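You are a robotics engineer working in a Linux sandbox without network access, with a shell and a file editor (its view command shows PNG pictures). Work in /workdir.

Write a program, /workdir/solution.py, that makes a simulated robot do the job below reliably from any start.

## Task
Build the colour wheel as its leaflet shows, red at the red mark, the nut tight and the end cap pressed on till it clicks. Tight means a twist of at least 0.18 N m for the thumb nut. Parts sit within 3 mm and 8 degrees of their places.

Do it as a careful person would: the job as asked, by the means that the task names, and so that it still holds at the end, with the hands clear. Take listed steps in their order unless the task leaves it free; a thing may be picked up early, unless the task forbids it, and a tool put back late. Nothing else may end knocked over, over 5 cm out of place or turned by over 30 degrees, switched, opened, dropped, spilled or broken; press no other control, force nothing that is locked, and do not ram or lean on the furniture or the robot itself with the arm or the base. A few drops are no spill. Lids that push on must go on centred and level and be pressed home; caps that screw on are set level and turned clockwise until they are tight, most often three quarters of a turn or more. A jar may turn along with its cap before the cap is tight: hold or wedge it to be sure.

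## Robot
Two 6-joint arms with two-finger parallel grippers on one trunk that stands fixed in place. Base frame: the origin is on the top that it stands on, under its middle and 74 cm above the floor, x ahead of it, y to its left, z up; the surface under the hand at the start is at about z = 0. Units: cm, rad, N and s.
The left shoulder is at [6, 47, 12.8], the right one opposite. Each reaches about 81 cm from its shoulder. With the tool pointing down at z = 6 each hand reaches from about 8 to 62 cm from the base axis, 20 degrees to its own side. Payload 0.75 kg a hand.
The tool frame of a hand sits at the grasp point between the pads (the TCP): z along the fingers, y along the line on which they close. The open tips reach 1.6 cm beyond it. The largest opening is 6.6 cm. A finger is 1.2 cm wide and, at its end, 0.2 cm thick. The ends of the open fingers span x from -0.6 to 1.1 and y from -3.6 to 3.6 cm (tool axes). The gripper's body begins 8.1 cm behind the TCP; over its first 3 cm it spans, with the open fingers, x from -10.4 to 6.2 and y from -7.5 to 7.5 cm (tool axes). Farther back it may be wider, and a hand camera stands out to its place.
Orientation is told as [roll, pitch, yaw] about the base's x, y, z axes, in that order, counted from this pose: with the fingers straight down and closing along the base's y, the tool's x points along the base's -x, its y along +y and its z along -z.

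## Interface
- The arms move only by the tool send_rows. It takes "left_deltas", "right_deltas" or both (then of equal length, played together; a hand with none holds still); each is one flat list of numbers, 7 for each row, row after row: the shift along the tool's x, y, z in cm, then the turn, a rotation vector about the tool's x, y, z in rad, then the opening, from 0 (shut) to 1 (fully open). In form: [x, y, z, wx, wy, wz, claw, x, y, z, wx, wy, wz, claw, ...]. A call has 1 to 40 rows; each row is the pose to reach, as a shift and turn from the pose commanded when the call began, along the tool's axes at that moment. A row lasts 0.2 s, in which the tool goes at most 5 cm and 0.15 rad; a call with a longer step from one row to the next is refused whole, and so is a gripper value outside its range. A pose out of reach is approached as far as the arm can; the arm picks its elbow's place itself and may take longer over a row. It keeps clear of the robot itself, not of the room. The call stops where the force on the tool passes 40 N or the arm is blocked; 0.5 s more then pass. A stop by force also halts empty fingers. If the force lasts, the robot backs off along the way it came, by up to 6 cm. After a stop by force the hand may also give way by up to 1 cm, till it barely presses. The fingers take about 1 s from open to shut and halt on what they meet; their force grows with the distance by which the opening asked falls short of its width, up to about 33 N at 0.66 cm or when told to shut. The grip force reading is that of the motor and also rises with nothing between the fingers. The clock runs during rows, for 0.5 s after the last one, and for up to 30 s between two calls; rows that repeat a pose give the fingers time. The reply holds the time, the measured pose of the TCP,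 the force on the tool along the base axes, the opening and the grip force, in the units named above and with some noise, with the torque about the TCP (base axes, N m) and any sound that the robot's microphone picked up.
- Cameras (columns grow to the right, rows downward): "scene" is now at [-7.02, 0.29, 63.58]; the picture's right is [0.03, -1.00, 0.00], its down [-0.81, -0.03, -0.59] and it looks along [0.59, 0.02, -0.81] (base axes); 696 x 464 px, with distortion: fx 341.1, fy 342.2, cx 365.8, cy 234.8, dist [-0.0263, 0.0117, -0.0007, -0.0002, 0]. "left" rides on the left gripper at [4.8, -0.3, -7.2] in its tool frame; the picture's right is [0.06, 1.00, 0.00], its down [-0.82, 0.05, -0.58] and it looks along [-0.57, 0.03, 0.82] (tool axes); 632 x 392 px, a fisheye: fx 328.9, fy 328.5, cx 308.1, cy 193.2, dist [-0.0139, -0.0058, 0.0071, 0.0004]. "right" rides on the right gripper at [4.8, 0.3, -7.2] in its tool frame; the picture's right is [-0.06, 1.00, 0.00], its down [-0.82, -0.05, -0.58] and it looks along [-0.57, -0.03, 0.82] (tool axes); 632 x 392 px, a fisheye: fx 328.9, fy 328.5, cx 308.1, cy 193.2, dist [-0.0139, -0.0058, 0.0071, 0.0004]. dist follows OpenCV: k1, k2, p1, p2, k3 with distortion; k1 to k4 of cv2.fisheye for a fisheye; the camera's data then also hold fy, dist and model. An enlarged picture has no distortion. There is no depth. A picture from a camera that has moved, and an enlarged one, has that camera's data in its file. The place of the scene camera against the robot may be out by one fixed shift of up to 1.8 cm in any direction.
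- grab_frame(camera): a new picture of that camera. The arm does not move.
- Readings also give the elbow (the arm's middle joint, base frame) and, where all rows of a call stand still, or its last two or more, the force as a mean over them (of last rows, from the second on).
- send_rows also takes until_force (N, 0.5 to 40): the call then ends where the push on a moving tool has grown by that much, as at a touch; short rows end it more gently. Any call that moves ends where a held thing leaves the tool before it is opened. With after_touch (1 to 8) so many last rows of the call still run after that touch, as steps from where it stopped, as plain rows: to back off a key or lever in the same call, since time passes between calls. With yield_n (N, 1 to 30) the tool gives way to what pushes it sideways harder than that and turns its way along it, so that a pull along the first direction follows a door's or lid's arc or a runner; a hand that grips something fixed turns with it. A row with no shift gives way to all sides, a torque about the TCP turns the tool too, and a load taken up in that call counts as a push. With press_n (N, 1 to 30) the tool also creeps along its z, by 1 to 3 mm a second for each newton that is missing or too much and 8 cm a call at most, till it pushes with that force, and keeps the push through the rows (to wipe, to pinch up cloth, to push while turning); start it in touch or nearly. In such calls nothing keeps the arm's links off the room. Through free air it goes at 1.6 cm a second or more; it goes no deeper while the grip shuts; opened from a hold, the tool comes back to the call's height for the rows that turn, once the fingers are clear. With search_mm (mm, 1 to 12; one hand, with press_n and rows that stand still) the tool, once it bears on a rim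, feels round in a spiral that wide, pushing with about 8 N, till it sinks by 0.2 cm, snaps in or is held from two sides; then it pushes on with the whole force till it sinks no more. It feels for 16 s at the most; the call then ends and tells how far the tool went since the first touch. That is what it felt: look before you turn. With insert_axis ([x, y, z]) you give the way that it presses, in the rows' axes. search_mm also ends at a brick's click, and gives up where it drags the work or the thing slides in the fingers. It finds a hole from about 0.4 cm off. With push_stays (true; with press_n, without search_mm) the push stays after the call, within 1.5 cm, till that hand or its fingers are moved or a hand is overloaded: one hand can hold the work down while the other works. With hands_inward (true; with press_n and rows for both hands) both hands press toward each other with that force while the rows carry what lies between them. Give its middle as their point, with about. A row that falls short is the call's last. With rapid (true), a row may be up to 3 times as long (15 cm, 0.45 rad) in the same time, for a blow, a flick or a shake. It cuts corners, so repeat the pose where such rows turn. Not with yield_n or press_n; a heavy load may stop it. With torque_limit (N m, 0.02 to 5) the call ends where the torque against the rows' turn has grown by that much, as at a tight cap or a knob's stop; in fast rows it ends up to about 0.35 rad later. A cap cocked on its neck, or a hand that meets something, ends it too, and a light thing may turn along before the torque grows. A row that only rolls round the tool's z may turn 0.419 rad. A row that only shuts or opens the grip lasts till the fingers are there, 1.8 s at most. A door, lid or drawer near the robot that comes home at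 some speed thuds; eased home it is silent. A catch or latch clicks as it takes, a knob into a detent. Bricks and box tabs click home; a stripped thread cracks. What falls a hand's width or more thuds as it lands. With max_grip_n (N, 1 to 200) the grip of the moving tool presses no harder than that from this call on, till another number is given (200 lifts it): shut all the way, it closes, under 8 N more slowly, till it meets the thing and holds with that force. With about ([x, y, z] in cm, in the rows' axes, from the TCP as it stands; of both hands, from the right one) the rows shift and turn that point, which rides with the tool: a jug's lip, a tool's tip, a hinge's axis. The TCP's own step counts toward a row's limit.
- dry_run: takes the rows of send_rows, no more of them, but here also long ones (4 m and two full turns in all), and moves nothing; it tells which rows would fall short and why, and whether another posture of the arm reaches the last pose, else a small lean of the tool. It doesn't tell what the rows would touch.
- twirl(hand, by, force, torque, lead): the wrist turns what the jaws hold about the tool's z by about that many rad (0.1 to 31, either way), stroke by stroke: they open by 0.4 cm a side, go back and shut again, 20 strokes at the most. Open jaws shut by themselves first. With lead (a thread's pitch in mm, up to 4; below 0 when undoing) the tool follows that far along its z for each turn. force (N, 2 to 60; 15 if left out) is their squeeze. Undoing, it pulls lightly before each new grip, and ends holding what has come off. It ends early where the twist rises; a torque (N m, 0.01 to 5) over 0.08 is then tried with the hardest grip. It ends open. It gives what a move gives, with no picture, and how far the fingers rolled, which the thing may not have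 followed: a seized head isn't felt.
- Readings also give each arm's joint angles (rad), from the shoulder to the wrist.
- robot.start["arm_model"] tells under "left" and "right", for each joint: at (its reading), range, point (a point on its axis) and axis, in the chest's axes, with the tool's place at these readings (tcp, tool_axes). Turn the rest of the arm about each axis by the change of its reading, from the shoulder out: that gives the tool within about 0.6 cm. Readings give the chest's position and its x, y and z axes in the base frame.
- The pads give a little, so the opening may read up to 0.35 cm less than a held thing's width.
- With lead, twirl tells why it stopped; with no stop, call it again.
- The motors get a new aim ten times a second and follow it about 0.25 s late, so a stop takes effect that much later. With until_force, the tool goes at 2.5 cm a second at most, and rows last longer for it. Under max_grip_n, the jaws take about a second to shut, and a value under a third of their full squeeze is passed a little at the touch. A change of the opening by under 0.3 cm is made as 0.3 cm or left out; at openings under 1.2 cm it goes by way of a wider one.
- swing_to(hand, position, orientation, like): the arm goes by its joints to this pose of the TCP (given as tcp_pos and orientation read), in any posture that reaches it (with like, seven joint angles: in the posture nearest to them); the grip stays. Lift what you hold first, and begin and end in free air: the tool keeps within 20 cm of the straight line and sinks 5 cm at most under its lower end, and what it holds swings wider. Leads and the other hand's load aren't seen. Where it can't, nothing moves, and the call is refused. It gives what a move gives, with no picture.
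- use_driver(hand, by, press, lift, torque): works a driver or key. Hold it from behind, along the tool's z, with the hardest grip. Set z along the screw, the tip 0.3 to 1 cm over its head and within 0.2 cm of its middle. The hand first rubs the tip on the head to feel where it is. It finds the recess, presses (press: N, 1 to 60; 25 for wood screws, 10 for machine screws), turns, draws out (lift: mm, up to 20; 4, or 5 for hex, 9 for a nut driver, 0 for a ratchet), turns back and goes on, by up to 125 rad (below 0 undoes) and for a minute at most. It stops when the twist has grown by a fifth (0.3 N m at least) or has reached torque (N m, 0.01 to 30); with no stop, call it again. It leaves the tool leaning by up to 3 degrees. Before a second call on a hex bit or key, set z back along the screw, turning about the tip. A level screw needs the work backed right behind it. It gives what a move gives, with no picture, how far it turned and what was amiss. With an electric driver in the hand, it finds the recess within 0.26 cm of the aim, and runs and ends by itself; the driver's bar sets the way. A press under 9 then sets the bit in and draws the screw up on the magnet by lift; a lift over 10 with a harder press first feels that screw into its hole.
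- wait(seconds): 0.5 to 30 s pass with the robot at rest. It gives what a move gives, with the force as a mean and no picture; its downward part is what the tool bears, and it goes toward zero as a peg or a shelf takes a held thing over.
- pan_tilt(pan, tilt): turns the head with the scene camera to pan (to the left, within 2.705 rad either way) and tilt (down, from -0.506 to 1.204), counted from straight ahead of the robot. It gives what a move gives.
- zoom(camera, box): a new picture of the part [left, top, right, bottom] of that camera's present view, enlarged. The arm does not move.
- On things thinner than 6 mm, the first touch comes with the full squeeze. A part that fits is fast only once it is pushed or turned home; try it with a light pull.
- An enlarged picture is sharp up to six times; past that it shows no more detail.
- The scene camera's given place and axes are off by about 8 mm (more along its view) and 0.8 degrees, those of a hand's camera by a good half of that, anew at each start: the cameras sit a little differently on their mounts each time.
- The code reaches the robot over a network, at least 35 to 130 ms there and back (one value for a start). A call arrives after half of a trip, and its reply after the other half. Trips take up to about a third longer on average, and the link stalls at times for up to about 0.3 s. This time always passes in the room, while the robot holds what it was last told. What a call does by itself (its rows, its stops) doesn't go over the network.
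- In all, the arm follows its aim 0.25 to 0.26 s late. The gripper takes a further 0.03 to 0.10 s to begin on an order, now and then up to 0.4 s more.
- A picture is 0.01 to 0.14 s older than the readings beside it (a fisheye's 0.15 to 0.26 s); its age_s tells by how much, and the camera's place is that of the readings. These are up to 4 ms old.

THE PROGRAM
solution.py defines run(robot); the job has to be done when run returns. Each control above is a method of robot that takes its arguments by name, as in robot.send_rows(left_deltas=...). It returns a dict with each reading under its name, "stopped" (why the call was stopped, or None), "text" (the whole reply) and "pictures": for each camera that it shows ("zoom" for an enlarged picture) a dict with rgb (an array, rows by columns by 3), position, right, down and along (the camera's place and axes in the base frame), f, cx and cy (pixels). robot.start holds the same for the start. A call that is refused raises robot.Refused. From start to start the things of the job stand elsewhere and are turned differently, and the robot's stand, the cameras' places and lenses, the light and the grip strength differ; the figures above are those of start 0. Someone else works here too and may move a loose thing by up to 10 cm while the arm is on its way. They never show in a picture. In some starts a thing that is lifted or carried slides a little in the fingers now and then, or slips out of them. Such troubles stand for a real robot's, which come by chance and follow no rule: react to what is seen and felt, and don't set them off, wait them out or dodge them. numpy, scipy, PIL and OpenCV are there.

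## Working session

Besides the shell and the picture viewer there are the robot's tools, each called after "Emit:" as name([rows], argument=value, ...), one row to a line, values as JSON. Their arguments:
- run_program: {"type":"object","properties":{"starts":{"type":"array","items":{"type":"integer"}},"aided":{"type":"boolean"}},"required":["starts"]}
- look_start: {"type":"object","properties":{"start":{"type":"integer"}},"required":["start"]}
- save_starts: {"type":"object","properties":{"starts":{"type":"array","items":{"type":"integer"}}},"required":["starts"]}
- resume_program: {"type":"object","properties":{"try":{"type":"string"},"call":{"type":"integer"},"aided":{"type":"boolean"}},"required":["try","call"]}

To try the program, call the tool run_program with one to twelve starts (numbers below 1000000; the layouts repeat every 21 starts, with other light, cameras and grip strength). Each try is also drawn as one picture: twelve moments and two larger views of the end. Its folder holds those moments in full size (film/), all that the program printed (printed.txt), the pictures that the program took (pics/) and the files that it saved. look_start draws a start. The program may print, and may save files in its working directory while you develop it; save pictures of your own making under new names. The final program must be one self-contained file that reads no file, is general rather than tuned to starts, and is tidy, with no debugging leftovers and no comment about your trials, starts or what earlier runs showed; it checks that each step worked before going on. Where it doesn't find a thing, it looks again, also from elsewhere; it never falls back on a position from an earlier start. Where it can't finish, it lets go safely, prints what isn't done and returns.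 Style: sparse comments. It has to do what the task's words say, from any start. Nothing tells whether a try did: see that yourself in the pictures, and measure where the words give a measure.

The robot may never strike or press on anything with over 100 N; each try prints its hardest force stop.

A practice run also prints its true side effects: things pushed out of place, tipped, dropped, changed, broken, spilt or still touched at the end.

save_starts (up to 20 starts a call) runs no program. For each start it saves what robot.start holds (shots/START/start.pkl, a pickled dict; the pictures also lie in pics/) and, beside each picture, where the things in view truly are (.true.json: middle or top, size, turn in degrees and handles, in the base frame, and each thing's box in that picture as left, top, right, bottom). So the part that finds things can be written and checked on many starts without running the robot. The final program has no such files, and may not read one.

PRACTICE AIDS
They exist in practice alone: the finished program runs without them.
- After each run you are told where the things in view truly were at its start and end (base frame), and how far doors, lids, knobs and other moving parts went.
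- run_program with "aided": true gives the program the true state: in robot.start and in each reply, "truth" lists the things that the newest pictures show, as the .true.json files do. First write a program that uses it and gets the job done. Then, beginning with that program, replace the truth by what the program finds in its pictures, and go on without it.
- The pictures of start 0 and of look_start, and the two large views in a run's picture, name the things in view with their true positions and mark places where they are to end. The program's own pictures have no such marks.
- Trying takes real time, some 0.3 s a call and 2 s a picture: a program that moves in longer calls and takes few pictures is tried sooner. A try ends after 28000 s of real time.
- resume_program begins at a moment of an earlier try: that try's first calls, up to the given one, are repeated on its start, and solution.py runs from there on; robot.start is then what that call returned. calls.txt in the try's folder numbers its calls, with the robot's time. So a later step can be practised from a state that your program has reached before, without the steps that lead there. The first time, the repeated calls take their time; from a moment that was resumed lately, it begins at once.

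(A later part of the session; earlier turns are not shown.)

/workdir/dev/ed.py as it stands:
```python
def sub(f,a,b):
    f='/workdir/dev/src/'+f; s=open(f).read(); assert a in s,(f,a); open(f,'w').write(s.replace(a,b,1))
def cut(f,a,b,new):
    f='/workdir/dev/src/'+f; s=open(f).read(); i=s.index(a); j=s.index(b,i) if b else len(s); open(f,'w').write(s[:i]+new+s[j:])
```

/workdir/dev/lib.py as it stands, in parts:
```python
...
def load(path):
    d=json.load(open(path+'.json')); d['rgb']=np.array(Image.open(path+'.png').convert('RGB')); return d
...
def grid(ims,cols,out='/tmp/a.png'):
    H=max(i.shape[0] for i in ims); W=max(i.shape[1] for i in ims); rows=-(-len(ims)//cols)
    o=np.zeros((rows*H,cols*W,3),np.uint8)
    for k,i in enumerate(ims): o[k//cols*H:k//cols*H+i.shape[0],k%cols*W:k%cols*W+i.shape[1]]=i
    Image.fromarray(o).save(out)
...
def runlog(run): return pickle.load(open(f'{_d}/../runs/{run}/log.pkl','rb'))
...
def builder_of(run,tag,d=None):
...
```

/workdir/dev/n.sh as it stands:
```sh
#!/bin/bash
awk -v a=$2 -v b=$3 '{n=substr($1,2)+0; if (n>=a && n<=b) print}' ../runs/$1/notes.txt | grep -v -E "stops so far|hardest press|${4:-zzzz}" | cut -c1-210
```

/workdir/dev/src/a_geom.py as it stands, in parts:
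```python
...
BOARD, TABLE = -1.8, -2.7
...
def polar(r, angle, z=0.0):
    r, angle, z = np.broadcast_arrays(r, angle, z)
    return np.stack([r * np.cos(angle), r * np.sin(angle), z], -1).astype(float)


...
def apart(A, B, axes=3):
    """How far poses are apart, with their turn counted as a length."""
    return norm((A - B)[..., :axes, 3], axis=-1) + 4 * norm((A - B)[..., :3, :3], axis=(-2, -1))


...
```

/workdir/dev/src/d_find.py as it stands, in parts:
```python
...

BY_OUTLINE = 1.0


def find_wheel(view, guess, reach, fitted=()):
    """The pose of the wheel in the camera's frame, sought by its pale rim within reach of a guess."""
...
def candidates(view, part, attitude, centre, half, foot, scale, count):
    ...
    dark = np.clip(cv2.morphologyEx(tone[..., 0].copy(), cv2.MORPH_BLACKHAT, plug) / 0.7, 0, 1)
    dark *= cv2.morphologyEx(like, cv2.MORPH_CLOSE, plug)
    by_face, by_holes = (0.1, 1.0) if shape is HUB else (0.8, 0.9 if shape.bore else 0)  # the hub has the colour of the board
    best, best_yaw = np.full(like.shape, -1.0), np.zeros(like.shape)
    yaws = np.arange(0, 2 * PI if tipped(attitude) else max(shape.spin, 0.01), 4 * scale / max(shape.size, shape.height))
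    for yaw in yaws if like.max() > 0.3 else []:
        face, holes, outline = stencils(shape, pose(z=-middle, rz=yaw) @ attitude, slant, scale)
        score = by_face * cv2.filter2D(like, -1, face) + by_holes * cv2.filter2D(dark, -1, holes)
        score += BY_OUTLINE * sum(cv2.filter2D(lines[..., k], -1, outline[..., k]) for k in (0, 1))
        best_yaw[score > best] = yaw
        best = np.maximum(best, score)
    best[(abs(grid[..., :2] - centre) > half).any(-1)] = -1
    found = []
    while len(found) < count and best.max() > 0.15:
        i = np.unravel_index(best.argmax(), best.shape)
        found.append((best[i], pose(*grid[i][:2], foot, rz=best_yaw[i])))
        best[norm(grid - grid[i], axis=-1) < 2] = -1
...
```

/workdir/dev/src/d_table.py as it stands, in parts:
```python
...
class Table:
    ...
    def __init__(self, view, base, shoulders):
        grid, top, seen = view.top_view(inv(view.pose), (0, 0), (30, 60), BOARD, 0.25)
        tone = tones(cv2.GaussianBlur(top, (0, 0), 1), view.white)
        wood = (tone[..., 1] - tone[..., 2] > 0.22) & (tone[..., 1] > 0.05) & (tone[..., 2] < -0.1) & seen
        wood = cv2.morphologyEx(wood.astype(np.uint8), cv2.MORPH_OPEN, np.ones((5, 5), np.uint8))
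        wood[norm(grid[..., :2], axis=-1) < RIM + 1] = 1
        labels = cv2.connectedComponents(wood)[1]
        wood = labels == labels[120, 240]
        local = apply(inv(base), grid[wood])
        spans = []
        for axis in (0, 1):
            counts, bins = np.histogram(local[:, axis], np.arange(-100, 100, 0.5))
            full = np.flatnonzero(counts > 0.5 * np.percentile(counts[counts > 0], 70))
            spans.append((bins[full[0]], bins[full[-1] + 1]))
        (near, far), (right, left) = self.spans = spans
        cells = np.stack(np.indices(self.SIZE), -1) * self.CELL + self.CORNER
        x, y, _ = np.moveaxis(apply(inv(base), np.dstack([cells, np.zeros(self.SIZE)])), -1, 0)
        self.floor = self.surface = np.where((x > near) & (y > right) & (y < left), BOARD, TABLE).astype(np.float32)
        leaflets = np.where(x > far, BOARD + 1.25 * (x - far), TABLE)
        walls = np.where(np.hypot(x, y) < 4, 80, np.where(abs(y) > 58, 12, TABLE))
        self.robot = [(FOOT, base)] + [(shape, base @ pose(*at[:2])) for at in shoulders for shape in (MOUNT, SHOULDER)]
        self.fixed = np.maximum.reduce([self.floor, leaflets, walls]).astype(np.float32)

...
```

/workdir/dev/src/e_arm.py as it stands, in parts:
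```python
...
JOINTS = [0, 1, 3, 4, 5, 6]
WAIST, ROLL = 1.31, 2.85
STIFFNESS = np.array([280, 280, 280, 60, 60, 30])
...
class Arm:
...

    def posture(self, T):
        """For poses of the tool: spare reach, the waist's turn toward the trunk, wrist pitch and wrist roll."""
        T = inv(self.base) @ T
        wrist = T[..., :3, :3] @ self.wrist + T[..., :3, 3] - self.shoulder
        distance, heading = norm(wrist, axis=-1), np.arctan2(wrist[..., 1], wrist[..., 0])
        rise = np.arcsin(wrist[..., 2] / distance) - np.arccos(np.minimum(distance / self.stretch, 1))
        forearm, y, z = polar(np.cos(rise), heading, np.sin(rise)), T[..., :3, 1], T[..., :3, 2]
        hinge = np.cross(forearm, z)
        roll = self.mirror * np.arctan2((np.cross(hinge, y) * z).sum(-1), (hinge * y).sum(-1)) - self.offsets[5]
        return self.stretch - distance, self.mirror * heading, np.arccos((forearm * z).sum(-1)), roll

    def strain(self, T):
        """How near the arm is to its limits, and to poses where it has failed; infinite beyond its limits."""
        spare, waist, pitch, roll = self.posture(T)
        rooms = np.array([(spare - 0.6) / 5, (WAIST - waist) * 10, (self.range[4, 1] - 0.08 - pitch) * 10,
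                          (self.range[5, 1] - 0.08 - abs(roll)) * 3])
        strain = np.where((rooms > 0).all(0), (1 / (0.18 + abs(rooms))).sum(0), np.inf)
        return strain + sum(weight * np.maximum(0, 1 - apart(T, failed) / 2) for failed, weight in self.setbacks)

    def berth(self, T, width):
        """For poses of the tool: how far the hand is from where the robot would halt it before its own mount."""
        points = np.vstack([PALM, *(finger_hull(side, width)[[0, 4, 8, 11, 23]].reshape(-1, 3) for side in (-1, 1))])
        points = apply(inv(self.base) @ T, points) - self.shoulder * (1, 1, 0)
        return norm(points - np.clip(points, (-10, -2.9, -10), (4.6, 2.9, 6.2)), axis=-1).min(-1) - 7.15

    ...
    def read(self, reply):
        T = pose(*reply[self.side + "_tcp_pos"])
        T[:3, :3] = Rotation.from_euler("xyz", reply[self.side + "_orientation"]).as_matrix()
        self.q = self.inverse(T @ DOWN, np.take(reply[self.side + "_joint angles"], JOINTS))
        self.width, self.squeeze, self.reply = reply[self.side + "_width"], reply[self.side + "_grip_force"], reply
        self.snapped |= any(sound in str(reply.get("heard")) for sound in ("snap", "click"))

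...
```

```bash
cd /workdir/dev; sed -n 401,800p src/f_build.py
```

```text
        arm = self.active
        arm.settle(raised(goal, part.shape.depth + 0.6), 0.15, 0.4, tries=2)
        arm.glide(raised(goal, 0.25), 0.4)
        for _ in range(3):
            if (0.06 < -arm.miss(goal)[2] < 0.9 or arm.miss(goal)[2] > 0.25) and arm.push < 10:
                arm.glide(goal)
        note("at grip", unpose(inv(goal) @ arm.tool), arm.push)
        if arm.push > 10:
            arm.ease()
        if abs(arm.miss(goal)[2]) > 0.35:
            raise Trouble(f"the fingers did not get down beside the {part.name}")

    def shove(self, part, push, source):
        arm = self.active
        arm.jaws(0)
        self.travel(arm, raised(source @ push.tool, 3))
        self.reach_down(part, source @ push.tool)
        arm.glide(source @ push.shift @ push.tool, 0.3)
        arm.glide(source @ pose(*0.8 * push.shift[:3, 3]) @ push.tool)
        arm.rise(3)

    def take(self, part, grip):
        arm = self.active
        hold = inv(arm.tool) @ part.lies
        arm.jaws(0)
        note("width", arm.width, arm.reply[arm.side + "_grip_force"])
        if not holds(arm, grip):
            part.lies = None
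            raise Trouble(f"the {part.name} was not gripped")
        hold[1, 3] = inv(grip.tool)[1, 3]
        self.held, self.grip, self.hold, part.lies = part, grip, hold, None
        self.lift()

    def lift(self):
        on_post = self.on_post(self.active.tool @ self.hold)
        self.active.rise(POST_TOP + 1 - self.height if on_post else 2)

    # -------- putting down

    def inspect(self, view):
        """Measures how the part sits in the hand, and masks it in the picture. True if the hold is still good."""
        arm, part, grip = self.active, self.held, self.grip
        if not holds(arm, grip):
            raise Trouble(f"the {part.name} slipped out")
        guess = inv(view.mount) @ self.hold
        sigma = (0.3, 0.3, 0.2, 0.08, 0.08, 0.08) if grip.rough else (0.3, 0.05, 0.15, 0.02, 0.05, 0.03)
        T, share, count = view.fit_shape(part.shape, guess, sigma, (16, 8, 4, 3, 2))
        if share < 0.7:
            wide = view.fit_shape(part.shape, guess, np.maximum(sigma, (0.7, 0.1, 0.5, 0, 0.25, 0)), (60, 30, 15, 8, 4, 3, 2))
            T, share, count = max((T, share, count), wide, key=lambda fit: fit[1])
        note("hold", unpose(inv(guess) @ T), share, count)
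        if share < 0.45:
            return False
        view.cover(part.shape, T, HIDDEN, margin=3)
        self.hold = view.mount @ T @ pose(rz=0 if part.shape.spin else -yaw_of(inv(guess) @ T))
        slid = unpose(grip.tool @ self.hold)
        return abs(slid[0]) < 0.8 and -0.45 < slid[2] < 0.5 and norm(slid[3:]) < 0.15

    def let_go(self, clearance, rise):
        arm = self.active
        arm.jaws(self.grip.width + clearance)
        if tilt_of(self.grip.rest):
            arm.glide(arm.tool @ pose(z=-2.5), 0.3)
        arm.rise(rise)
        if arm.squeeze > 8:
            raise Trouble(f"the {self.held.name} stuck in the fingers")
        self.held = None

    def set_down(self, spot):
        arm, part, rest = self.active, self.held, spot @ self.grip.rest
        self.travel(arm, raised(rest, 2.5) @ self.grip.tool)
        self.inspect(arm.look())
        goal = rest @ inv(self.hold)
        if arm.joints(raised(goal, 2)) is None or tilt_of(self.grip.rest):
            goal = rest @ self.grip.tool
            goal = raised(goal, spot[2, 3] - apply(goal @ self.hold, part.shape.solid)[:, 2].min())
        arm.glide(raised(goal, 0.5))
        arm.glide(raised(goal, -0.2), 0.2, free=False)
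        part.lies = at_height(arm.tool @ self.hold @ inv(self.grip.rest), spot[2, 3])
        note("set down", unpose(inv(rest) @ arm.tool @ self.hold), arm.push)
        self.let_go(1.2, 3)

    def put_aside(self):
        self.set_down(self.free_spot(self.active, self.grip, self.held.shape, self.obstacles(self.held), self.active.tool)[1])

    def over(self, seat, z, out=0.0):
        """The tool's pose that holds the part at a height z over the wheel, and out from its seat."""
        return self.wheel @ at_height(seat, z) @ pose(y=out) @ inv(self.hold)

    @property
    def height(self):
        return (inv(self.wheel) @ self.active.tool @ self.hold)[2, 3]

    def lower(self, z):
        self.active.glide(raised(self.active.tool, z - self.height), 0.15, free=False)

    def take_aim(self, seat, z, out=0.0):
        """Brings the part over its seat and looks at both."""
        arm = self.active
        for _ in range(3):
            if norm(arm.miss(self.over(seat, z, out))[:2]) > 1:
                self.travel(arm, self.over(seat, z, out))
            else:
                arm.glide(self.over(seat, z, out))
            view = arm.look()
            if not self.inspect(view):
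                raise Trouble(f"the {self.held.name} slid in the fingers")
            self.sight_wheel(view)
            if norm(arm.miss(self.over(seat, z, out))) < 1:
                return
        raise Trouble(f"the {self.held.name} did not get over its place")

    def fit_block(self, seat):
        """Lowers a block between its neighbours, a little outward where there is room, and then onto its pegs."""
        arm, shape = self.active, self.held.shape
        between = 1.3 if shape is COLOUR_BLOCK else 1.8
        for _ in range(4):
            self.take_aim(seat, shape.height + 0.9, 0.3)
            arm.glide(self.over(seat, shape.height + 0.4, 0.3), 0.3)
            arm.settle(self.over(seat, shape.height + 0.4, 0.3), 0.15, 0.25, self.hold[:3, 3], 3)
            note("over", self.off(seat))
            arm.glide(self.over(seat, between + 0.1, 0.3), 0.3)
            note("between", self.off(seat))
            if self.height > between + 0.6:
                continue
            arm.glide(self.over(seat, between), 0.15)
            arm.settle(self.over(seat, between), 0.08, 0.25, self.hold[:3, 3], 4)
            note("aimed", self.off(seat))
            self.lower(0.3)
            note("in", self.off(seat))
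            if PEG_TOP - 0.3 < self.height < PEG_TOP:
                arm.bear(5)
            if self.height > PEG_TOP - 0.3:
                arm.search(6, 3)
                note("searched", self.off(seat))
            if 0.05 < self.height <= PEG_TOP - 0.3:
                self.lower(-0.25)
                note("down", self.off(seat))
            if self.height < 0.25:
                return self.let_go(0.4, 3 if shape is COLOUR_BLOCK else POST_TOP - 1)
            arm.rise(shape.height + 0.6 - self.height)
        raise Trouble(f"the {self.held.name} did not go onto its pegs")

    def thread(self, seat):
        """Starts the held part on the post."""
        arm = self.active
        for _ in range(4):
            self.take_aim(seat, POST_TOP + 1)
            arm.glide(self.over(seat, POST_TOP + 0.35), 0.3)
            arm.settle(self.over(seat, POST_TOP + 0.35), 0.08, 0.25, self.hold[:3, 3], 4)
            note("aimed", self.off(seat))
            self.lower(POST_TOP - 0.8)
            note("in", self.off(seat), arm.reply[arm.side + "_ft_force"])
            sunk = self.height < POST_TOP - 0.35 or arm.search(4, 4)
            note("searched", self.off(seat), arm.reply[arm.side + "_ft_force"])
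            if sunk and self.height < POST_TOP - 0.35 and norm((inv(self.wheel) @ arm.tool @ self.hold)[:2, 3]) < 0.9:
                return
            arm.rise(POST_TOP + 1 - self.height)
        raise Trouble(f"the {self.held.name} did not go onto the post")

    def slide_down(self, seat, z):
        arm = self.active
        self.wheel[:2, 3] = (arm.tool @ self.hold)[:2, 3]
        for _ in range(7):
            if self.height > z + 0.12:
                arm.glide(self.over(seat, max(self.height - 2.5, z - 0.25)), 0.3, free=self.height > z + 2.5)
                note("slid", self.off(seat), arm.reply[arm.side + "_ft_force"])

    def fit(self, seat):
        """Sets the held part on its seat, lets go and looks where it is."""
        arm, part = self.active, self.held
        self.aim = self.wheel @ seat @ self.grip.tool
        if part.shape.spin > PI:
            self.fit_block(seat)
        else:
            self.thread(seat)
            self.slide_down(seat, {NUT: THREAD, CAP: seat[2, 3] + 0.3}.get(part.shape, seat[2, 3]))
            felt = arm.tool @ self.hold
            self.let_go(1.0, OVER_POST - arm.tool[2, 3])
        view = arm.look()
        self.sight_wheel(view, part)
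        part.lies = self.sight_on_wheel(view, part)
        if part.lies is None and part.shape is COLLAR:
            part.lies = felt  # it mirrors the dark gripper and hardly shows against the pointer

    def grip_nut(self, nut, roll, off_axis):
        """Takes the nut anew, with the wrist rolled back. It turns true on the tool's axis, but holds best mid-pad."""
        arm = self.active
        arm.jaws(NUT.width + 1.4)
        arm.roll(roll, 0.4)
        nut.lies = self.sight_on_wheel(arm.look(), nut)
        if nut.lies is None:
            raise Trouble("the thumb nut was not seen on the post")
        self.wheel[:2, 3] = nut.lies[:2, 3]
        goal = pose(*nut.lies[:3, 3], rz=yaw_of(arm.tool @ DOWN)) @ pose(off_axis, 0, NUT_GRIP) @ DOWN
        if norm(arm.miss(goal)) > 1:
            arm.glide(raised(goal, 0.2))
        arm.settle(goal, 0.15, 0.25, (0, 0, 1), 4)
        arm.jaws(0)
        if abs(arm.width - NUT.width + 0.15) > 0.35:
            raise Trouble("the thumb nut was not gripped")

    def try_twist(self, friction):
        """Turns on in small steps till the nut resists enough or creeps out of the grip. Returns the twist that it held."""
        arm, twists = self.active, [0.0]
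        arm.bear(NUT_BEAR)
        start = arm.tool
        for _ in range(14):
            arm.roll(arm.rolled + 0.08, 0.03)
            twists.append(arm.twist - friction)
            if np.mean(twists[-2:]) > TWIST + 0.1 or twists[-1] > 0.36 or norm(arm.miss(start)[:2]) > 0.55:
                break
        note("tight", np.round(twists, 2).tolist(), friction, arm.miss(start))
        arm.ease()
        return max(np.convolve(twists, (0.5, 0.5)).max(), max(twists) - 0.07)

    def tighten(self, nut):
        """Screws the nut down stroke by stroke, bearing on it so that the wheel's base does not turn along."""
        arm, idle = self.go_over(self.wheel[:2, 3], OVER_POST), [0.1]
        for _ in range(14):
            self.grip_nut(nut, -ROLL, 0.05)
            arm.bear(NUT_BEAR)
            note("bear", arm.reply[arm.side + "_ft_force"], unpose(inv(self.wheel) @ arm.tool @ DOWN))
            if arm.roll(ROLL, 0.2, torque_limit=0.06):
                idle.append(arm.twist)
                note("stroke", arm.twist, arm.width, arm.reply[arm.side + "_ft_force"], apply(inv(self.wheel) @ arm.tool, (0, 0, 0)))
                arm.ease()
                continue
            self.grip_nut(nut, min(arm.rolled, 1.5), PAD_X - 0.05)
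            twist = self.try_twist(np.median(idle))
            if twist > TWIST + 0.04 and (nut.lies - self.wheel @ nut.seat)[2, 3] < 0.25:
                self.twist = twist
                arm.jaws(NUT.width + 1.4)
                return arm.rise(OVER_POST - arm.tool[2, 3])
        raise Trouble("the thumb nut did not get tight")

    def press(self, cap):
        """Presses the cap home with the shut fingertips."""
        arm = self.go_over(self.wheel[:2, 3], OVER_POST + 0.7)
        view = arm.look()
        self.sight_wheel(view, cap)
        cap.lies = self.sight_on_wheel(view, cap)
        if cap.lies is None:
            raise Trouble("the end cap was not seen on the post")
        arm.jaws(0)
        top = self.wheel @ cap.seat @ pose(z=CAP_TOP, rz=yaw_of(inv(self.wheel) @ arm.tool @ DOWN)) @ DOWN @ pose(-PAD_X, 0, -TIP)
        arm.settle(raised(top, 0.9), 0.1, 0.25, (PAD_X, 0, TIP), 4)
        arm.glide(raised(arm.tool, arm.miss(top)[2]), 0.2, free=False)
        for force in (12, 19, 26, 33):
            if force == 12 or not self.clicked():
                arm.bear(force)
                note("pressed", unpose(inv(top) @ arm.tool), arm.reply[arm.side + "_ft_force"], arm.width)
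        arm.ease()
        arm.rise(1.5)
        arm.jaws(FULL_OPEN)
        cap.lies = self.sight_on_wheel(arm.look(), cap)
        if cap.lies is None or not self.clicked():
            raise Trouble("the end cap did not click")

    def clicked(self):
        return any(arm.snapped for arm in self.arms)

    def off(self, seat):
        return unpose(inv(self.wheel @ at_height(seat, 0)) @ self.active.tool @ self.hold)

    # -------- step by step

    def seek(self, part):
        """Looks for a part on the table and on the wheel, from the head and then with the hands."""
        if self.active:
            self.park(self.active)
        self.follow_wheel()
        centre = self.wheel[:2, 3]
        self.survey([part], self.whole_table())
        if part.lies is None:
            view = self.go_over(centre, OVER_POST + 1).look()
            self.sight_wheel(view)
            part.lies = self.sight_on_wheel(view, part)
        if part.lies is None:
            self.park(self.active)
            part.lies = self.find([(self.close_up(centre, (16, 16)), centre, (12, 12), PEG_TOP)], part, 0.35)
        for x, y in ((-6, -20), (8, -30), (-6, 25), (8, 35)):
            if part.lies is None:
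                self.survey([part], [(self.go_over((x, y), 13).look(), (x, y), (16, 16), BOARD)])
        if part.lies is None:
            part.missed = []
            raise Trouble(f"the {part.name} was not found")

    def attempt(self, part):
        sought = part.lies is None
        if sought:
            self.seek(part)
        if not self.arrived(part):
            grip, source, target, then = self.choose(part)
            if then is None:
                part.lies = None  # shut fingers hide the part, so the head has to look before and after a push
                if sought:
                    self.shove(part, grip, source)
            elif self.approach(part, grip, source):
                self.take(part, grip)
                then(target)
        if self.arrived(part):
            if part.shape is NUT:
                self.tighten(part)
            elif part.shape is CAP:
                self.press(part)
            part.lies = None
            self.placed.append(part)

    def recover(self):
        """Gets the hand free and empty after a step went wrong."""
        arm = self.active
        if self.held:
            arm.jaws(0)
        if self.held and holds(arm, self.grip):
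            self.lift()
        else:
            self.held = None
            arm.jaws(max(arm.width + 0.5, arm.claw * FULL_OPEN) if arm.claw else arm.width + 1.2)
            arm.rise(OVER_POST - arm.tool[2, 3])
        if self.wheel_lost:
            arm.rise(OVER_POST + 3 - arm.tool[2, 3])
            self.park(arm)
            self.follow_wheel()
        if self.held:
            self.put_aside()

    def assemble(self, part):
        troubled = False
        for arm in self.arms:
            arm.setbacks, arm.snapped = [], False
        for _ in range(16):
            try:
                if troubled and self.active:
                    self.recover()
                troubled, self.aim = False, None
                self.attempt(part)
            except self.setback as trouble:
                print(f"Trying again: {trouble}")
                note("TROUBLE", trouble)
                troubled = part.upset = True
                if self.aim is not None:
                    self.active.setbacks.append((self.aim, 3))
            if part in self.placed:
                return
        raise Trouble(f"the {part.name} could not be fitted")

    def prepare(self):
        """Calibrates both arms on the wheel, anew if it is moved meanwhile, and finds the parts."""
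        for _ in range(3):
            try:
                for arm in self.arms:
                    self.park(arm)
                view = self.set_frame()
                for arm in self.arms:
                    self.calibrate(arm)
                    self.park(arm)
                if not self.follow_wheel():
                    self.table = Table(view, self.arms[0].base, [arm.shoulder for arm in self.arms])
                    return self.survey(self.parts, self.whole_table())
            except Trouble as trouble:
                print(f"Trying again: {trouble}")
        raise Trouble("the arms could not be calibrated")

    def withdraw(self):
        """Sets down what is still held and takes the hand clear."""
        for step in (self.recover, self.recover, lambda: self.park(self.active)) if self.active else ():
            try:
                step()
            except self.setback as trouble:
                print(f"While withdrawing: {trouble}")


def holds(arm, grip):
    return abs(arm.width - grip.width + 0.1) < 0.4


def nearest_turn(shape, T, like):
    """The same pose of a symmetric shape, turned as nearly like another as can be."""
    T = T @ shape.reversed if T[:3, 2] @ like[:3, 2] < 0 else T
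    turn = yaw_of(inv(T) @ like)
    return T @ pose(rz=shape.spin * round(turn / shape.spin) if shape.spin else turn)
```

```bash
cd /workdir/dev; cat lib.py; cat s1.py; cat w2.py; ls ../runs | tail -50; cat > el.py <<'P'
import pickle,glob,sys,numpy as np
for d in sorted(glob.glob('../runs/02[4-9]*')):
    try: L=pickle.load(open(d+'/log.pkl','rb'))
    except Exception as e: print(d,e); continue
    r=np.array([x[2]['right_elbow'] for x in L['log'] if 'right_elbow' in x[2]]); l=np.array([x[2]['left_elbow'] for x in L['log'] if 'left_elbow' in x[2]])
    i=r[:,1].argmin(); j=l[:,1].argmax()
    print(d, r[i], l[j], (r[:,1]<-53).sum(), (r[:,1]<-54).sum(), (r[:,1]<-55).sum(), len(r))
P
cd /workdir/dev; sed -i '1i from lib import *' el.py; python el.py
```

```text
import os,glob,json,pickle,sys
from PIL import Image
_d=os.path.dirname(os.path.abspath(__file__))
note=lambda *a:None
exec(compile(''.join(open(f).read() for f in sorted(glob.glob(_d+'/src/*.py'))),'sol','exec'))
np.set_printoptions(suppress=True,precision=3,linewidth=170)
def load(path):
    d=json.load(open(path+'.json')); d['rgb']=np.array(Image.open(path+'.png').convert('RGB')); return d
def draw(v,items,s=2,mask=True):
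    im=v.image.copy()
    if mask: im[v.levels>=HIDDEN,2]+=50
    im=cv2.resize(np.clip(im,0,255).astype(np.uint8),None,fx=s,fy=s,interpolation=cv2.INTER_CUBIC)
    for T,P in items:
        for u in v.project(apply(T,P[:,:3])):
            cv2.circle(im,tuple(np.rint(((u+.5)*s-.5)*8).astype(int).tolist()),6,(0,255,0),-1,cv2.LINE_AA,3)
    return im
def grid(ims,cols,out='/tmp/a.png'):
    H=max(i.shape[0] for i in ims); W=max(i.shape[1] for i in ims); rows=-(-len(ims)//cols)
    o=np.zeros((rows*H,cols*W,3),np.uint8)
    for k,i in enumerate(ims): o[k//cols*H:k//cols*H+i.shape[0],k%cols*W:k%cols*W+i.shape[1]]=i
    Image.fromarray(o).save(out)
import types
def runlog(run): return pickle.load(open(f'{_d}/../runs/{run}/log.pkl','rb'))
def view_of(run,call,d=None):
    d=d or runlog(run); calls=[d['call0']+i for i,l in enumerate(d['log'],1) if l[0] in('zoom','grab_frame')]
    fs=sorted(glob.glob(f'{_d}/../runs/{run}/pics/*.json'),key=lambda f:int(os.path.basename(f).split('_')[0])); f=fs[len(fs)-len(calls)+calls.index(call)][:-5]
    v=View(load(f)); v.__dict__.update(d['poses'].get(call,{}))
    if getattr(v,'mount',None) is not None: v.cover_fingers(inv(v.mount),v.width)
    return v
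def table_of(d):
    t=Table.__new__(Table); t.__dict__.update(d["table"]); t.surface=t.floor; A=d["states"]["ready"]["arms"]; t.robot=[(FOOT,A[0]["base"])]+[(h,A[0]["base"]@pose(*a["shoulder"][:2])) for a in A for h in (MOUNT,SHOULDER)]; return t
def builder_of(run,tag,d=None):
    d=d or runlog(run); s=d['states'][tag]
    b=Builder.__new__(Builder); b.__dict__.update(s['b']); b.arms=[]
    for x in s['arms']:
        a=Arm.__new__(Arm); a.__dict__.update(x); a.setbacks=[]; b.arms.append(a)
    b.parts=leaflet(); b.held=b.grip=b.aim=None
    for p,l in zip(b.parts,s['lies']): p.lies=l
    b.placed=[b.parts[i] for i in s['placed']]; b.active=None
    t=b.table=Table.__new__(Table); t.__dict__.update(d['table']); A=b.arms
    t.robot=[(FOOT,A[0].base)]+[(h,A[0].base@pose(*a.shoulder[:2])) for a in A for h in (MOUNT,SHOULDER)]
    return b
def crop(v,shape,T,half=60,s=3):
    Tc=inv(v.pose)@T; im=draw(v,[(Tc,shape.edges(v,Tc))],s,False); u=(v.project(Tc[:3,3])*s).astype(int); h=half*s
    return np.pad(im,((h,h),(h,h),(0,0)))[max(u[1],0):u[1]+2*h,max(u[0],0):u[0]+2*h]
# offline: survey and hover detection on recorded runs
from lib import *
import re,time
def truth(run):
    s=int(run.split('start')[1])%21
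    W=pose(32.2,.3 if s in (0,4,9,13) else -4.7,2.7)
    try: tr={t['name']:t for t in json.load(open(f'../shots/{s}/pics/000_scene.true.json'))['things']}
    except OSError: return {}
    out={}
    for p in leaflet():
        t=[t for n,t in tr.items() if p.name.split()[0] in n.split()]
        if t: out[p.name]=apply(inv(W),t[0]['centre'])
    return out
def survey(run,d):
    st=d['states']['ready']; b=Builder.__new__(Builder); b.__dict__.update(st['b']); b.parts=leaflet(); b.placed=[]; b.table=table_of(d)
    calls=[i for i,l in enumerate(d['log'][:st['call']],1) if l[0]=='zoom'][-6:]; it=iter(calls)
    b.close_up=lambda *a:view_of(run,next(it),d)
    import lib; fits={}; old=lib.locate
    def loc(views,part,table,g=None):
        r=old(views,part,table); fits[part.name]=r[0]; return r
    lib.locate=loc; b.survey(b.parts,b.whole_table()); lib.locate=old
    tr=truth(run); msg=''
    for p in b.parts:
        e=None if p.lies is None or p.name not in tr else norm(apply(p.lies,(0,0,p.shape.height/2))[:2]-tr[p.name][:2])
        if p.lies is None or fits[p.name]<0.72 or (e or 0)>0.8: msg+=f' {p.name.split()[0]}:{fits[p.name]:.2f}'+(f'/e{e:.1f}' if e is not None else '' if p.lies is None else f'@{p.lies[0,3]:.0f},{p.lies[1,3]:.0f}')
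    return msg
def hovers(run,d,only):
    parts={p.name:p for p in leaflet()}; table=table_of(d); msg=''; src=None
    for l in open(f'../runs/{run}/notes.txt'):
        m=re.match(r'#(\d+) plan (\D+) [\d.]+ \w+ \[[^]]*\] \[([^]]*)\]',l)
        if m: src=np.array(m[3].split(),float)
        m=re.match(r'#(\d+) (?:hover|found) (\D+) ([\d.]+)',l)
        if m and src is not None and d['log'][int(m[1])-1-d['call0']][1].get('camera') in ('left','right') and (not only or m[2] in only):
            v=view_of(run,int(m[1]),d); table.surface=table.heights([(WHEEL,np.eye(4))],0,table.floor); fit,T=locate([(v,src[:2],(3,3),BOARD)],parts[m[2]],table,pose(*src[:3],*np.radians(src[3:])))
            if only or fit<0.7: msg+=f' #{m[1]} {m[2].split()[0]}:{m[3]}>{fit:.2f}'+(f'/d{norm(T[:2,3]-src[:2]):.1f}' if T is not None else '')
    return msg
if __name__=='__main__':
    mode=sys.argv[1]
    for run in sys.argv[2:]:
        run=os.path.basename(run); d=runlog(run)
        if 'ready' not in d['states']: continue
        print(run, survey(run,d) if mode=='s' else hovers(run,d,[] if mode=='h' else mode.split(',')),flush=True)
from lib import *
import lib,re
msg=[]
lib.note=lambda *a:msg.append(a)
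for run in sys.argv[1:]:
    run=os.path.basename(run); d=runlog(run); parts=leaflet(); out=''
    calls=sorted({c for c,name,r,args,sh in d['views'] if name=='fit_wheel' and sum(c==x[0] and x[1]==name for x in d['views'])>1 and (c<40 or d['log'][c-1][1].get('camera')=='scene')})
    for c in calls:
        v=view_of(run,c,d); n=sum(s['call']<c for k,s in d['states'].items() if k!='ready'); fitted=[(p.shape,p.seat) for p in parts[:n]]
        g=inv(v.pose) if getattr(v,'pose',None) is not None else inv(v.stated)@pose(33,0,2.7)
        res=[]
        for turn in (0,.4,PI/4,-PI/2,2.5):
            T,share=find_wheel(v,g@pose(rz=turn),13 if v.model!='fisheye' else 7,fitted); res.append(np.degrees(yaw_of(inv(g)@T)))
            if turn==0: s0=share
        out+=f' | {c}/{n}:{s0:.2f} '+','.join(f'{x:.0f}' for x in res)
    print(run,out,flush=True)
004_start1
004_start2
004_start3
005_start1
005_start5
006_start0
007_start0
008_start0
009_start19
010_start0
011_start0
012_start0
013_start0
014_start0
015_start0
016_start0
017_start0
018_start1
018_start2
018_start3
018_start4
019_start1
019_start2
019_start6
019_start7
020_start1
020_start2
020_start6
020_start7
021_start2
022_start2
023_start2
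024_start17
024_start2
024_start6
024_start9
025_start10
025_start11
025_start12
025_start15
025_start23
026_start13
026_start14
026_start16
026_start18
026_start19
026_start8
027_start8
028_start8
029_start8
../runs/024_start17 [  5.31 -49.39  43.31] [ 2.41 47.5  43.21] 0 0 0 494
../runs/024_start2 [  3.7  -50.38  43.09] [ 3.39 55.8  41.98] 0 0 0 535
../runs/024_start6 [  3.69 -54.59  42.28] [-2.29 47.02 42.3 ] 1 1 0 498
../runs/024_start9 [ -2.52 -47.02  42.2 ] [ 3.79 53.9  42.51] 0 0 0 522
../runs/025_start10 [  4.   -53.29  42.7 ] [ 3.89 54.9  42.31] 1 0 0 495
../runs/025_start11 [  3.21 -49.11  43.19] [ 2.19 47.51 43.1 ] 0 0 0 473
../runs/025_start12 [  3.71 -48.5   43.3 ] [ 4.51 50.71 43.11] 0 0 0 521
../runs/025_start15 [  1.49 -55.68  41.8 ] [ 2.61 47.49 43.19] 5 4 1 527
../runs/025_start23 [  4.01 -50.1   43.19] [ 3.69 54.49 42.4 ] 0 0 0 531
../runs/026_start13 [ -2.21 -47.01  42.3 ] [-0.11 55.71 41.5 ] 0 0 0 431
../runs/026_start14 [  3.7  -54.62  42.31] [ 3.11 55.2  42.12] 2 1 0 522
../runs/026_start16 [  0.3  -47.41  42.9 ] [12.1  50.31 42.59] 0 0 0 270
../runs/026_start18 [  3.91 -48.78  43.3 ] [-2.1  47.01 42.28] 0 0 0 510
../runs/026_start19 [  0.91 -51.61  42.59] [ 2.19 52.3  42.71] 0 0 0 626
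../runs/026_start8 [  3.99 -49.01  43.3 ] [ 3.59 51.29 43.  ] 0 0 0 471
../runs/027_start8 [ -2.39 -47.02  42.19] [-2.19 47.01 42.28] 0 0 0 59
../runs/028_start8 [  1.71 -57.61  41.2 ] [14.3  47.02 42.22] 2 2 2 111
../runs/029_start8 [ -2.4  -47.01  42.2 ] [ 4.21 48.79 43.29] 0 0 0 30
```

```bash
cd /workdir/dev; cat > el.py <<'P'
from lib import *
for d in sorted(glob.glob('../runs/02[4-9]*')):
    L=pickle.load(open(d+'/log.pkl','rb'))
    for i,x in enumerate(L['log'],1):
        r=x[2]
        for s in ('left','right'):
            if s+'_elbow' in r and abs(r[s+'_elbow'][1])>54 and s+'_deltas' in x[1] and x[0]=='send_rows':
                print(d[8:], i+L['call0'], s, r[s+'_elbow'], r[s+'_tcp_pos'], r[s+'_orientation'], r[s+'_joint angles'][:2])
P
python el.py; cat ../shots/8/pics/000_scene.true.json | head -c 1500
```

```text
024_start2 421 left [3.4, 55.11, 42.2] [1.97, 25.44, 6.58] [0.013, -0.605, -2.424] [1.265, -0.478]
024_start2 423 left [3.49, 55.01, 42.22] [1.96, 25.58, 6.42] [0.003, -0.602, -2.421] [1.265, -0.473]
024_start2 426 left [3.39, 55.8, 41.98] [4.02, 24.47, 6.59] [-0.195, -0.532, -1.81] [1.279, -0.503]
024_start6 300 right [3.69, -54.59, 42.28] [11.04, -29.5, 6.12] [0.045, 0.01, -0.232] [1.276, -0.457]
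025_start10 215 left [3.89, 54.9, 42.31] [6.85, 27.33, 6.46] [-0.143, -0.201, -1.762] [1.309, -0.466]
025_start15 279 right [1.49, -55.68, 41.8] [18.42, -35.39, 6.66] [-0.281, -0.079, 0.895] [1.096, -0.52]
025_start15 282 right [-0.31, -54.19, 41.88] [18.86, -36.19, 4.23] [-0.134, -0.098, 0.918] [0.85, -0.513]
025_start15 284 right [-0.31, -54.19, 41.88] [18.85, -36.21, 4.21] [-0.134, -0.098, 0.918] [0.85, -0.513]
025_start15 289 right [0.29, -54.2, 42.0] [18.55, -36.18, 4.51] [-0.158, -0.068, 0.89] [0.904, -0.499]
025_start23 229 left [3.69, 54.49, 42.4] [9.36, 30.05, 6.36] [-0.084, -0.002, -1.47] [1.278, -0.456]
026_start13 200 left [-0.11, 55.71, 41.5] [18.22, 33.5, 6.7] [0.115, -0.141, -0.977] [0.958, -0.552]
026_start13 209 left [0.6, 54.3, 41.98] [18.31, 34.22, 4.58] [0.12, -0.122, -0.969] [0.935, -0.497]
026_start14 41 right [3.7, -54.62, 42.31] [7.88, -24.42, 6.57] [0.113, -0.358, 1.679] [1.274, -0.459]
026_start14 198 left [3.11, 55.2, 42.12] [11.73, 31.9, 6.2] [0.01, 0.033, -1.545] [1.234, -0.483]
028_start8 328 right [1.71, -57.61, 41.2] [26.66, -29.05, 14.01] [1.255, 0.017, -1.105] [1.187, -0.579]
028_start8 329 right [1.71, -57.61, 41.2] [26.66, -29.04, 14.02] [1.255, 0.017, -1.105] [1.187, -0.579]
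{"time_s": 0.0, "things": [{"name": "red colour block", "centre": [21.2, -31.5, 1.7], "size": [7.1, 4.3, 1.5], "yaw": -66.0, "tilt": 0, "foot_top_z": [0.9, 2.4], "box": [512, 243, 547, 269]}, {"name": "orange colour block", "centre": [33.5, -40.7, 1.7], "size": [7.1, 4.3, 1.5], "yaw": -100.0, "tilt": 0, "foot_top_z": [0.9, 2.4], "box": [545, 197, 581, 219]}, {"name": "yellow colour block", "centre": [18.9, 22.4, 1.4], "size": [7.1, 4.3, 1.5], "yaw": 2.0, "tilt": 10, "foot_top_z": [0.0, 2.7], "box": [256, 231, 280, 267]}, {"name": "green colour block", "centre": [33.5, 19.3, 1.7], "size": [7.1, 4.3, 1.5], "yaw": -80.0, "tilt": 0, "foot_top_z": [0.9, 2.4], "box": [279, 181, 311, 201]}, {"name": "teal colour block", "centre": [33.5, -28.7, 1.7], "size": [7.1, 4.3, 1.5], "yaw": -82.0, "tilt": 0, "foot_top_z": [0.9, 2.4], "box": [491, 195, 524, 215]}, {"name": "blue colour block", "centre": [19.5, 30.1, 1.4], "size": [7.1, 4.3, 1.5], "yaw": 10.0, "tilt": 11, "foot_top_z": [0.0, 2.9], "box": [220, 228, 244, 262]}, {"name": "purple colour block", "centre": [21.8, -39.7, 1.7], "size": [7.1, 4.3, 1.5], "yaw": 171.0, "tilt": 0, "foot_top_z": [0.9, 2.4], "box": [558, 241, 584, 274]}, {"name": "pink colour block", "centre": [33.6, 32.7, 1.7], "size": [7.1, 4.3, 1.5], "yaw": -11.0, "tilt": 0, "foot_top_z": [0.9, 2.4], "box": [222, 171, 250, 200]}, {"name": "white shade block", "centre": [43.5, 11.3, 2.3], "size": [7.4, 3.7, 2.7], "yaw": -83.0, "tilt": 0, "foot_top_z": [0.9, 3.6], "box": [
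```

```bash
cd /workdir/dev; python - <<'P'
from lib import *
ims=[]
for s in (0,3,6,8,12,15,17,19):
    try: im=np.array(Image.open(f'../shots/{s}/pics/000_scene.png').convert('RGB'))
    except Exception as e: print(e); continue
    ims.append(cv2.resize(im,None,fx=.7,fy=.7,interpolation=cv2.INTER_AREA))
grid(ims,3)
P
```

```text
(no output)
```

View /tmp/a.png

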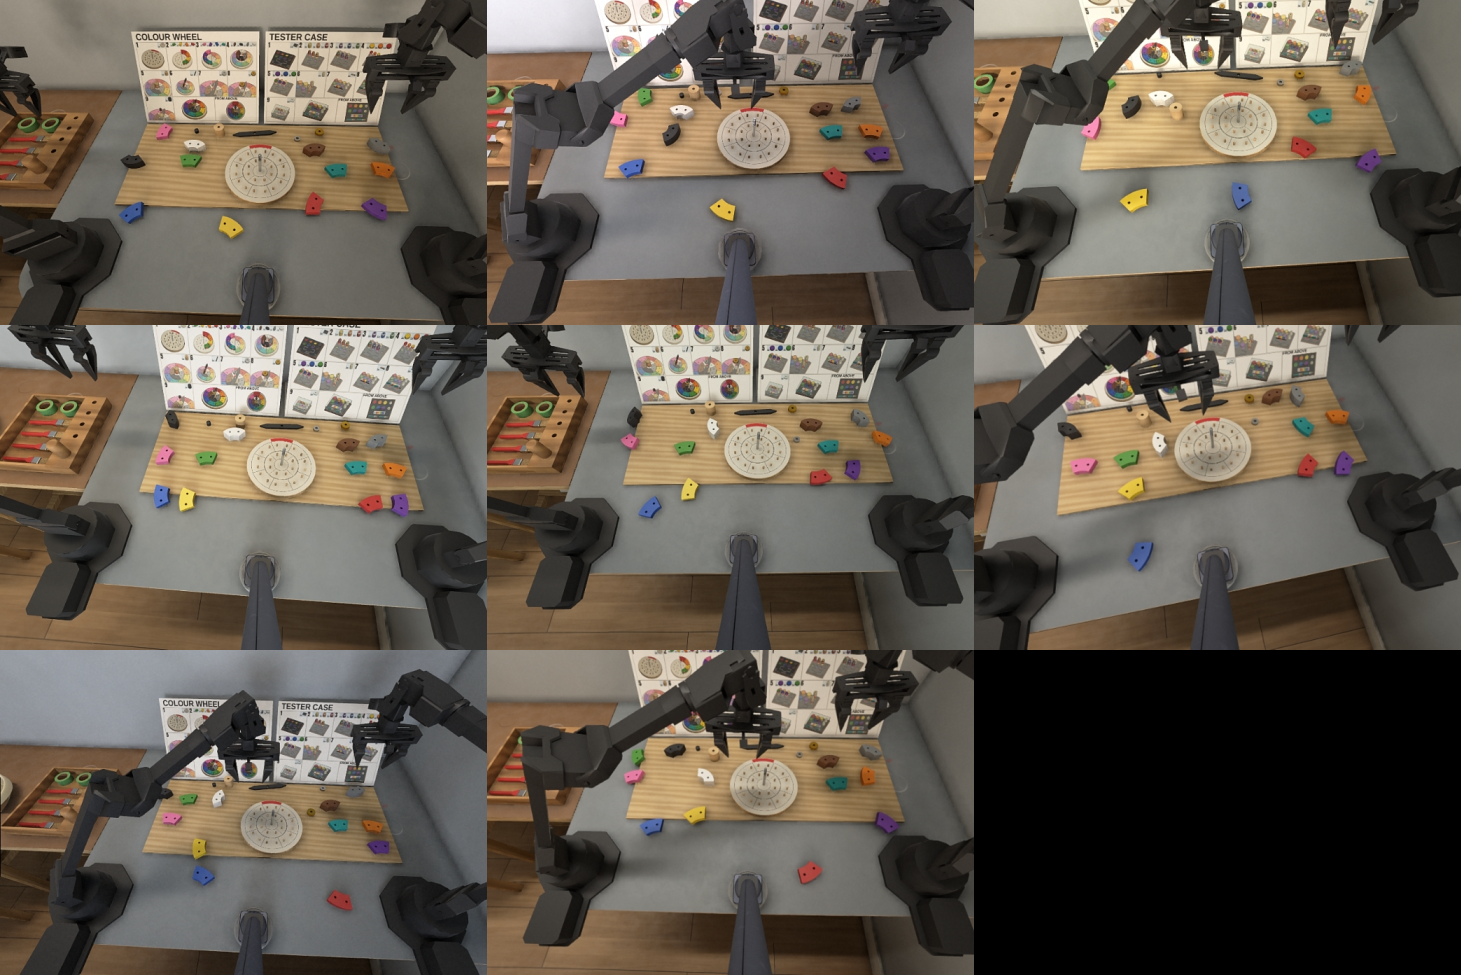

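```bash
cd /workdir/dev; export OMP_NUM_THREADS=1 OPENBLAS_NUM_THREADS=1; cat > e1.py <<'P'
from ed import *
sub('e_arm.py','WAIST, ROLL = 1.31, 2.85','WAIST, ROLL, ELBOW = 1.31, 2.85, 8.6')
cut('e_arm.py','    def posture(self, T):','    def berth','''    def posture(self, T):
        """For poses of the tool: spare reach, the waist's turn inward, the elbow's way outward, wrist pitch and roll."""
        T = inv(self.base) @ T
        wrist = T[..., :3, :3] @ self.wrist + T[..., :3, 3] - self.shoulder
        distance, heading = norm(wrist, axis=-1), np.arctan2(wrist[..., 1], wrist[..., 0])
        rise, bend = np.arcsin(wrist[..., 2] / distance), np.arccos(np.minimum(distance / self.stretch, 1))
        forearm, y, z = polar(np.cos(rise - bend), heading, np.sin(rise - bend)), T[..., :3, 1], T[..., :3, 2]
        hinge, waist = np.cross(forearm, z), self.mirror * heading
        roll = self.mirror * np.arctan2((np.cross(hinge, y) * z).sum(-1), (hinge * y).sum(-1)) - self.offsets[5]
        elbow = -self.stretch / 2 * np.cos(rise + bend) * np.sin(waist)
        return self.stretch - distance, waist, elbow, np.arccos((forearm * z).sum(-1)), roll

    def strain(self, T):
        """How near the arm is to its limits, and to poses where it has failed; infinite beyond its limits."""
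        spare, waist, elbow, pitch, roll = self.posture(T)
        rooms = np.array([(spare - 0.6) / 5, (WAIST - waist) * 10, 2 * (ELBOW - elbow),
                          (self.range[4, 1] - 0.08 - pitch) * 10, (self.range[5, 1] - 0.08 - abs(roll)) * 3])
        strain = np.where((rooms > 0).all(0), (1 / (0.18 + abs(rooms))).sum(0), np.inf)
        return strain + sum(weight * np.maximum(0, 1 - apart(T, failed) / 2) for failed, weight in self.setbacks)

''')
sub('e_arm.py','''        spare, waist, pitch, roll = self.posture(T)
        if spare < 0.25 or waist > WAIST + 0.025:''','''        spare, waist, elbow, pitch, roll = self.posture(T)
        if spare < 0.25 or waist > WAIST + 0.025 or elbow > ELBOW + 0.7:''')
sub('d_table.py','np.where(np.hypot(x, y) < 4, 80, np.where(abs(y) > 58, 12, TABLE))','np.where((np.hypot(x, y) < 4) | (abs(y) > 58), 80, TABLE)')
P
python e1.py; python - <<'P'
from lib import *
for run,c,s in (('024_start2',426,1),('025_start15',279,0),('026_start13',200,1),('028_start8',328,0),('025_start10',215,1)):
    d=runlog(run); b=builder_of(run,'ready' if 'ready' in d['states'] else list(d['states'])[0],d); a=b.arms[s]; a.read(d['log'][c-1-d['call0']][2]); print(a.reply[a.side+'_elbow'], a.posture(a.tool))
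P
(python s1.py s ../runs/024* ../runs/025* > /tmp/s_a.txt 2>&1 &) ; python s1.py s ../runs/026* ../runs/020* > /tmp/s_b.txt 2>&1; sleep 30; cat /tmp/s_a.txt /tmp/s_b.txt
```

```text
[3.39, 55.8, 41.98] (np.float64(42.78832203035391), np.float64(1.2782163846185046), np.float64(9.548242352376514), np.float64(0.6725250677314621), np.float64(-1.0842625084583615))
[1.49, -55.68, 41.8] (np.float64(40.18704892310309), np.float64(1.0959370884726736), np.float64(9.254192167613501), np.float64(1.030826435860975), np.float64(0.38641428720247517))
[-0.11, 55.71, 41.5] (np.float64(40.23828697694707), np.float64(0.958008653385256), np.float64(9.191330391289874), np.float64(0.943222950517651), np.float64(0.06235718296608668))
[1.71, -57.61, 41.2] (np.float64(48.0394235226396), np.float64(1.1912317245284985), np.float64(11.594704870593056), np.float64(0.7178078131177221), np.float64(-2.3762201260861398))
[3.89, 54.9, 42.31] (np.float64(39.3151586120824), np.float64(1.3093003052889696), np.float64(8.559811096582541), np.float64(0.9206887979647331), np.float64(-0.6220406697519331))
024_start17 
024_start2 
024_start6 
024_start9  end:0.72@18,24
025_start10 
025_start11 
025_start12 
025_start15 
025_start23 
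026_start13 
026_start14 
026_start16 
026_start18 
026_start19 
026_start8 
020_start1 
020_start2 
020_start6 
020_start7 
```

```bash
cd /workdir/dev; export OMP_NUM_THREADS=1 OPENBLAS_NUM_THREADS=1; python - <<'P'
from ed import *
sub('e_arm.py','1.31, 2.85, 8.6','1.31, 2.85, 9.5')
sub('d_find.py','BY_OUTLINE = 1.0\n\n\n','')
sub('d_find.py','score += BY_OUTLINE * sum','score += sum')
P
(python s1.py h ../runs/024* ../runs/025* > /tmp/s_a.txt 2>&1 &) ; python s1.py h ../runs/026* > /tmp/s_b.txt 2>&1; sleep 10; cat /tmp/s_a.txt /tmp/s_b.txt; ./n.sh 026_start16 270 310 miss; cat ../runs/026_start16/calls.txt | sed -n '285,303p' | cut -c1-150
```

```text
024_start17 
024_start2  #202 blue:0.12>0.59/d0.3 #217 blue:0.17>0.67/d0.3 #239 blue:0.0>0.00 #242 blue:0.0>0.00 #247 blue:0.0>0.00 #250 blue:0.0>0.00 #264 blue:0.13>0.66/d0.3 #279 blue:0.14>0.61/d0.3 #301 blue:0.0>0.00 #304 blue:0.0>0.00 #309 blue:0.0>0.00 #312 blue:0.0>0.00 #329 blue:0.0>0.00 #344 blue:0.0>0.45/d0.2 #366 blue:0.0>0.00 #369 blue:0.0>0.00 #374 blue:0.0>0.00 #377 blue:0.0>0.00 #392 blue:0.0>0.00 #676 pointer:0.68>0.68/d0.1
024_start6  #113 yellow:0.24>0.25/d4.8
024_start9  #200 blue:0.0>0.00 #226 blue:0.0>0.00 #248 blue:0.0>0.00 #251 blue:0.0>0.00 #256 blue:0.0>0.00 #259 blue:0.0>0.00
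025_start10 
026_start13  #534 collar:0.36>0.35/d0.2 #549 collar:0.32>0.35/d0.1 #594 collar:0.28>0.29/d0.3 #609 collar:0.27>0.28/d0.5 #624 collar:0.27>0.25/d0.4 #639 collar:0.27>0.25/d0.2 #656 collar:0.37>0.31/d0.3 #671 collar:0.53>0.26/d0.3 #675 collar:0.49>0.53/d0.2 #690 collar:0.51>0.53/d0.7 #699 collar:0.54>0.52/d0.0 #713 collar:0.44>0.51/d0.7
026_start14 
026_start16  #347 white:0.3>0.25/d0.1 #362 white:0.34>0.22/d0.5 #377 white:0.29>0.18/d0.5 #392 white:0.4>0.04/d2.6 #407 white:0.27>0.21/d0.4 #428 white:0.5>0.44/d1.7 #432 white:0.38>0.42/d3.2 #449 white:0.38>0.04/d2.0 #466 white:0.38>0.05/d4.1 #481 white:0.3>0.08/d0.7 #496 white:0.29>0.13/d0.4 #513 white:0.38>0.10/d0.0 #536 white:0.43>0.46/d4.2
026_start18 
026_start19 
026_start8  #453 pointer:0.67>0.68/d0.1
#271 aimed [-0.08 -0.02  1.26  0.    0.54  0.  ]
#272 in [-0.06 -0.03  0.58  0.12  0.59 -0.01]
#273 down [-0.08 -0.02  0.02  0.12  0.59 -0.03]
#276 wheel [ 0.03  0.12 -0.13  0.26 -0.06 -0.21] 0.73 265
#276 on wheel pink block [-0.08 -0.05  0.06 -0.07  0.47 -0.1 ] 0.91 0.98
#276 CHECKPOINT 7
#277 plan white block 21.83 left [  0.06   0.     3.43   0.   -11.46   0.  ] [ 10.02  22.02  -1.8    1.03  -0.72 -95.82] [  3.76   0.     0.     0.    -0.   -90.  ] fit 28.06
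#277 way [0, 1] [1] 1
#280 found white block 0.95 [ 10.01  22.02  -1.88   0.69   0.39 -96.18]
#282 close [  9.99  22.04  -1.88   0.56   0.43 -96.19] 0.97 0.99
#285 at grip [ 0.03 -0.03  0.1   0.41  0.28  0.03]
#286 width 3.14 32.5
#287 way [0, 7, 14, 1] [0, 0, 0] 54
#289 STOP stopped in row 7 (left hand): the held thing left the tool; the commanded pose is now the measured one
#289 TROUBLE a part slipped out of the left hand
#292 way [0, 1] [0] 1
#295 follow [ 0.01  0.19  0.07  0.28 -0.1  -0.12] 0.81
#301 found white block 0.43 [  11.99   19.95   -1.8    -0.18    0.21 -109.39]
#302 plan white block 17.64 left [-3.92  2.09  2.    0.    0.   19.19] [  11.99   19.95   -1.8    -0.18    0.21 -109.39] [  6.9   17.15  -1.78  -0.14   0.23 -89.69] None 32.75
#303 way [0, 1] [2] 1
#309 at grip [-0.01 -0.08  0.04  0.2  -0.09 -0.32]
285 520.4 s send_rows
286 521.8 s send_rows
287 523.2 s send_rows
288 523.9 s dry_run
289 526.4 s send_rows
290 527.4 s send_rows
291 528.6 s send_rows
292 530.0 s send_rows
293 530.2 s dry_run
294 534.6 s send_rows
295 534.7 s grab_frame
296 536.8 s zoom
297 536.9 s zoom
298 537.0 s zoom
299 537.1 s zoom
300 537.3 s zoom
301 537.4 s zoom
302 559.0 s dry_run
303 560.2 s send_rows
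```

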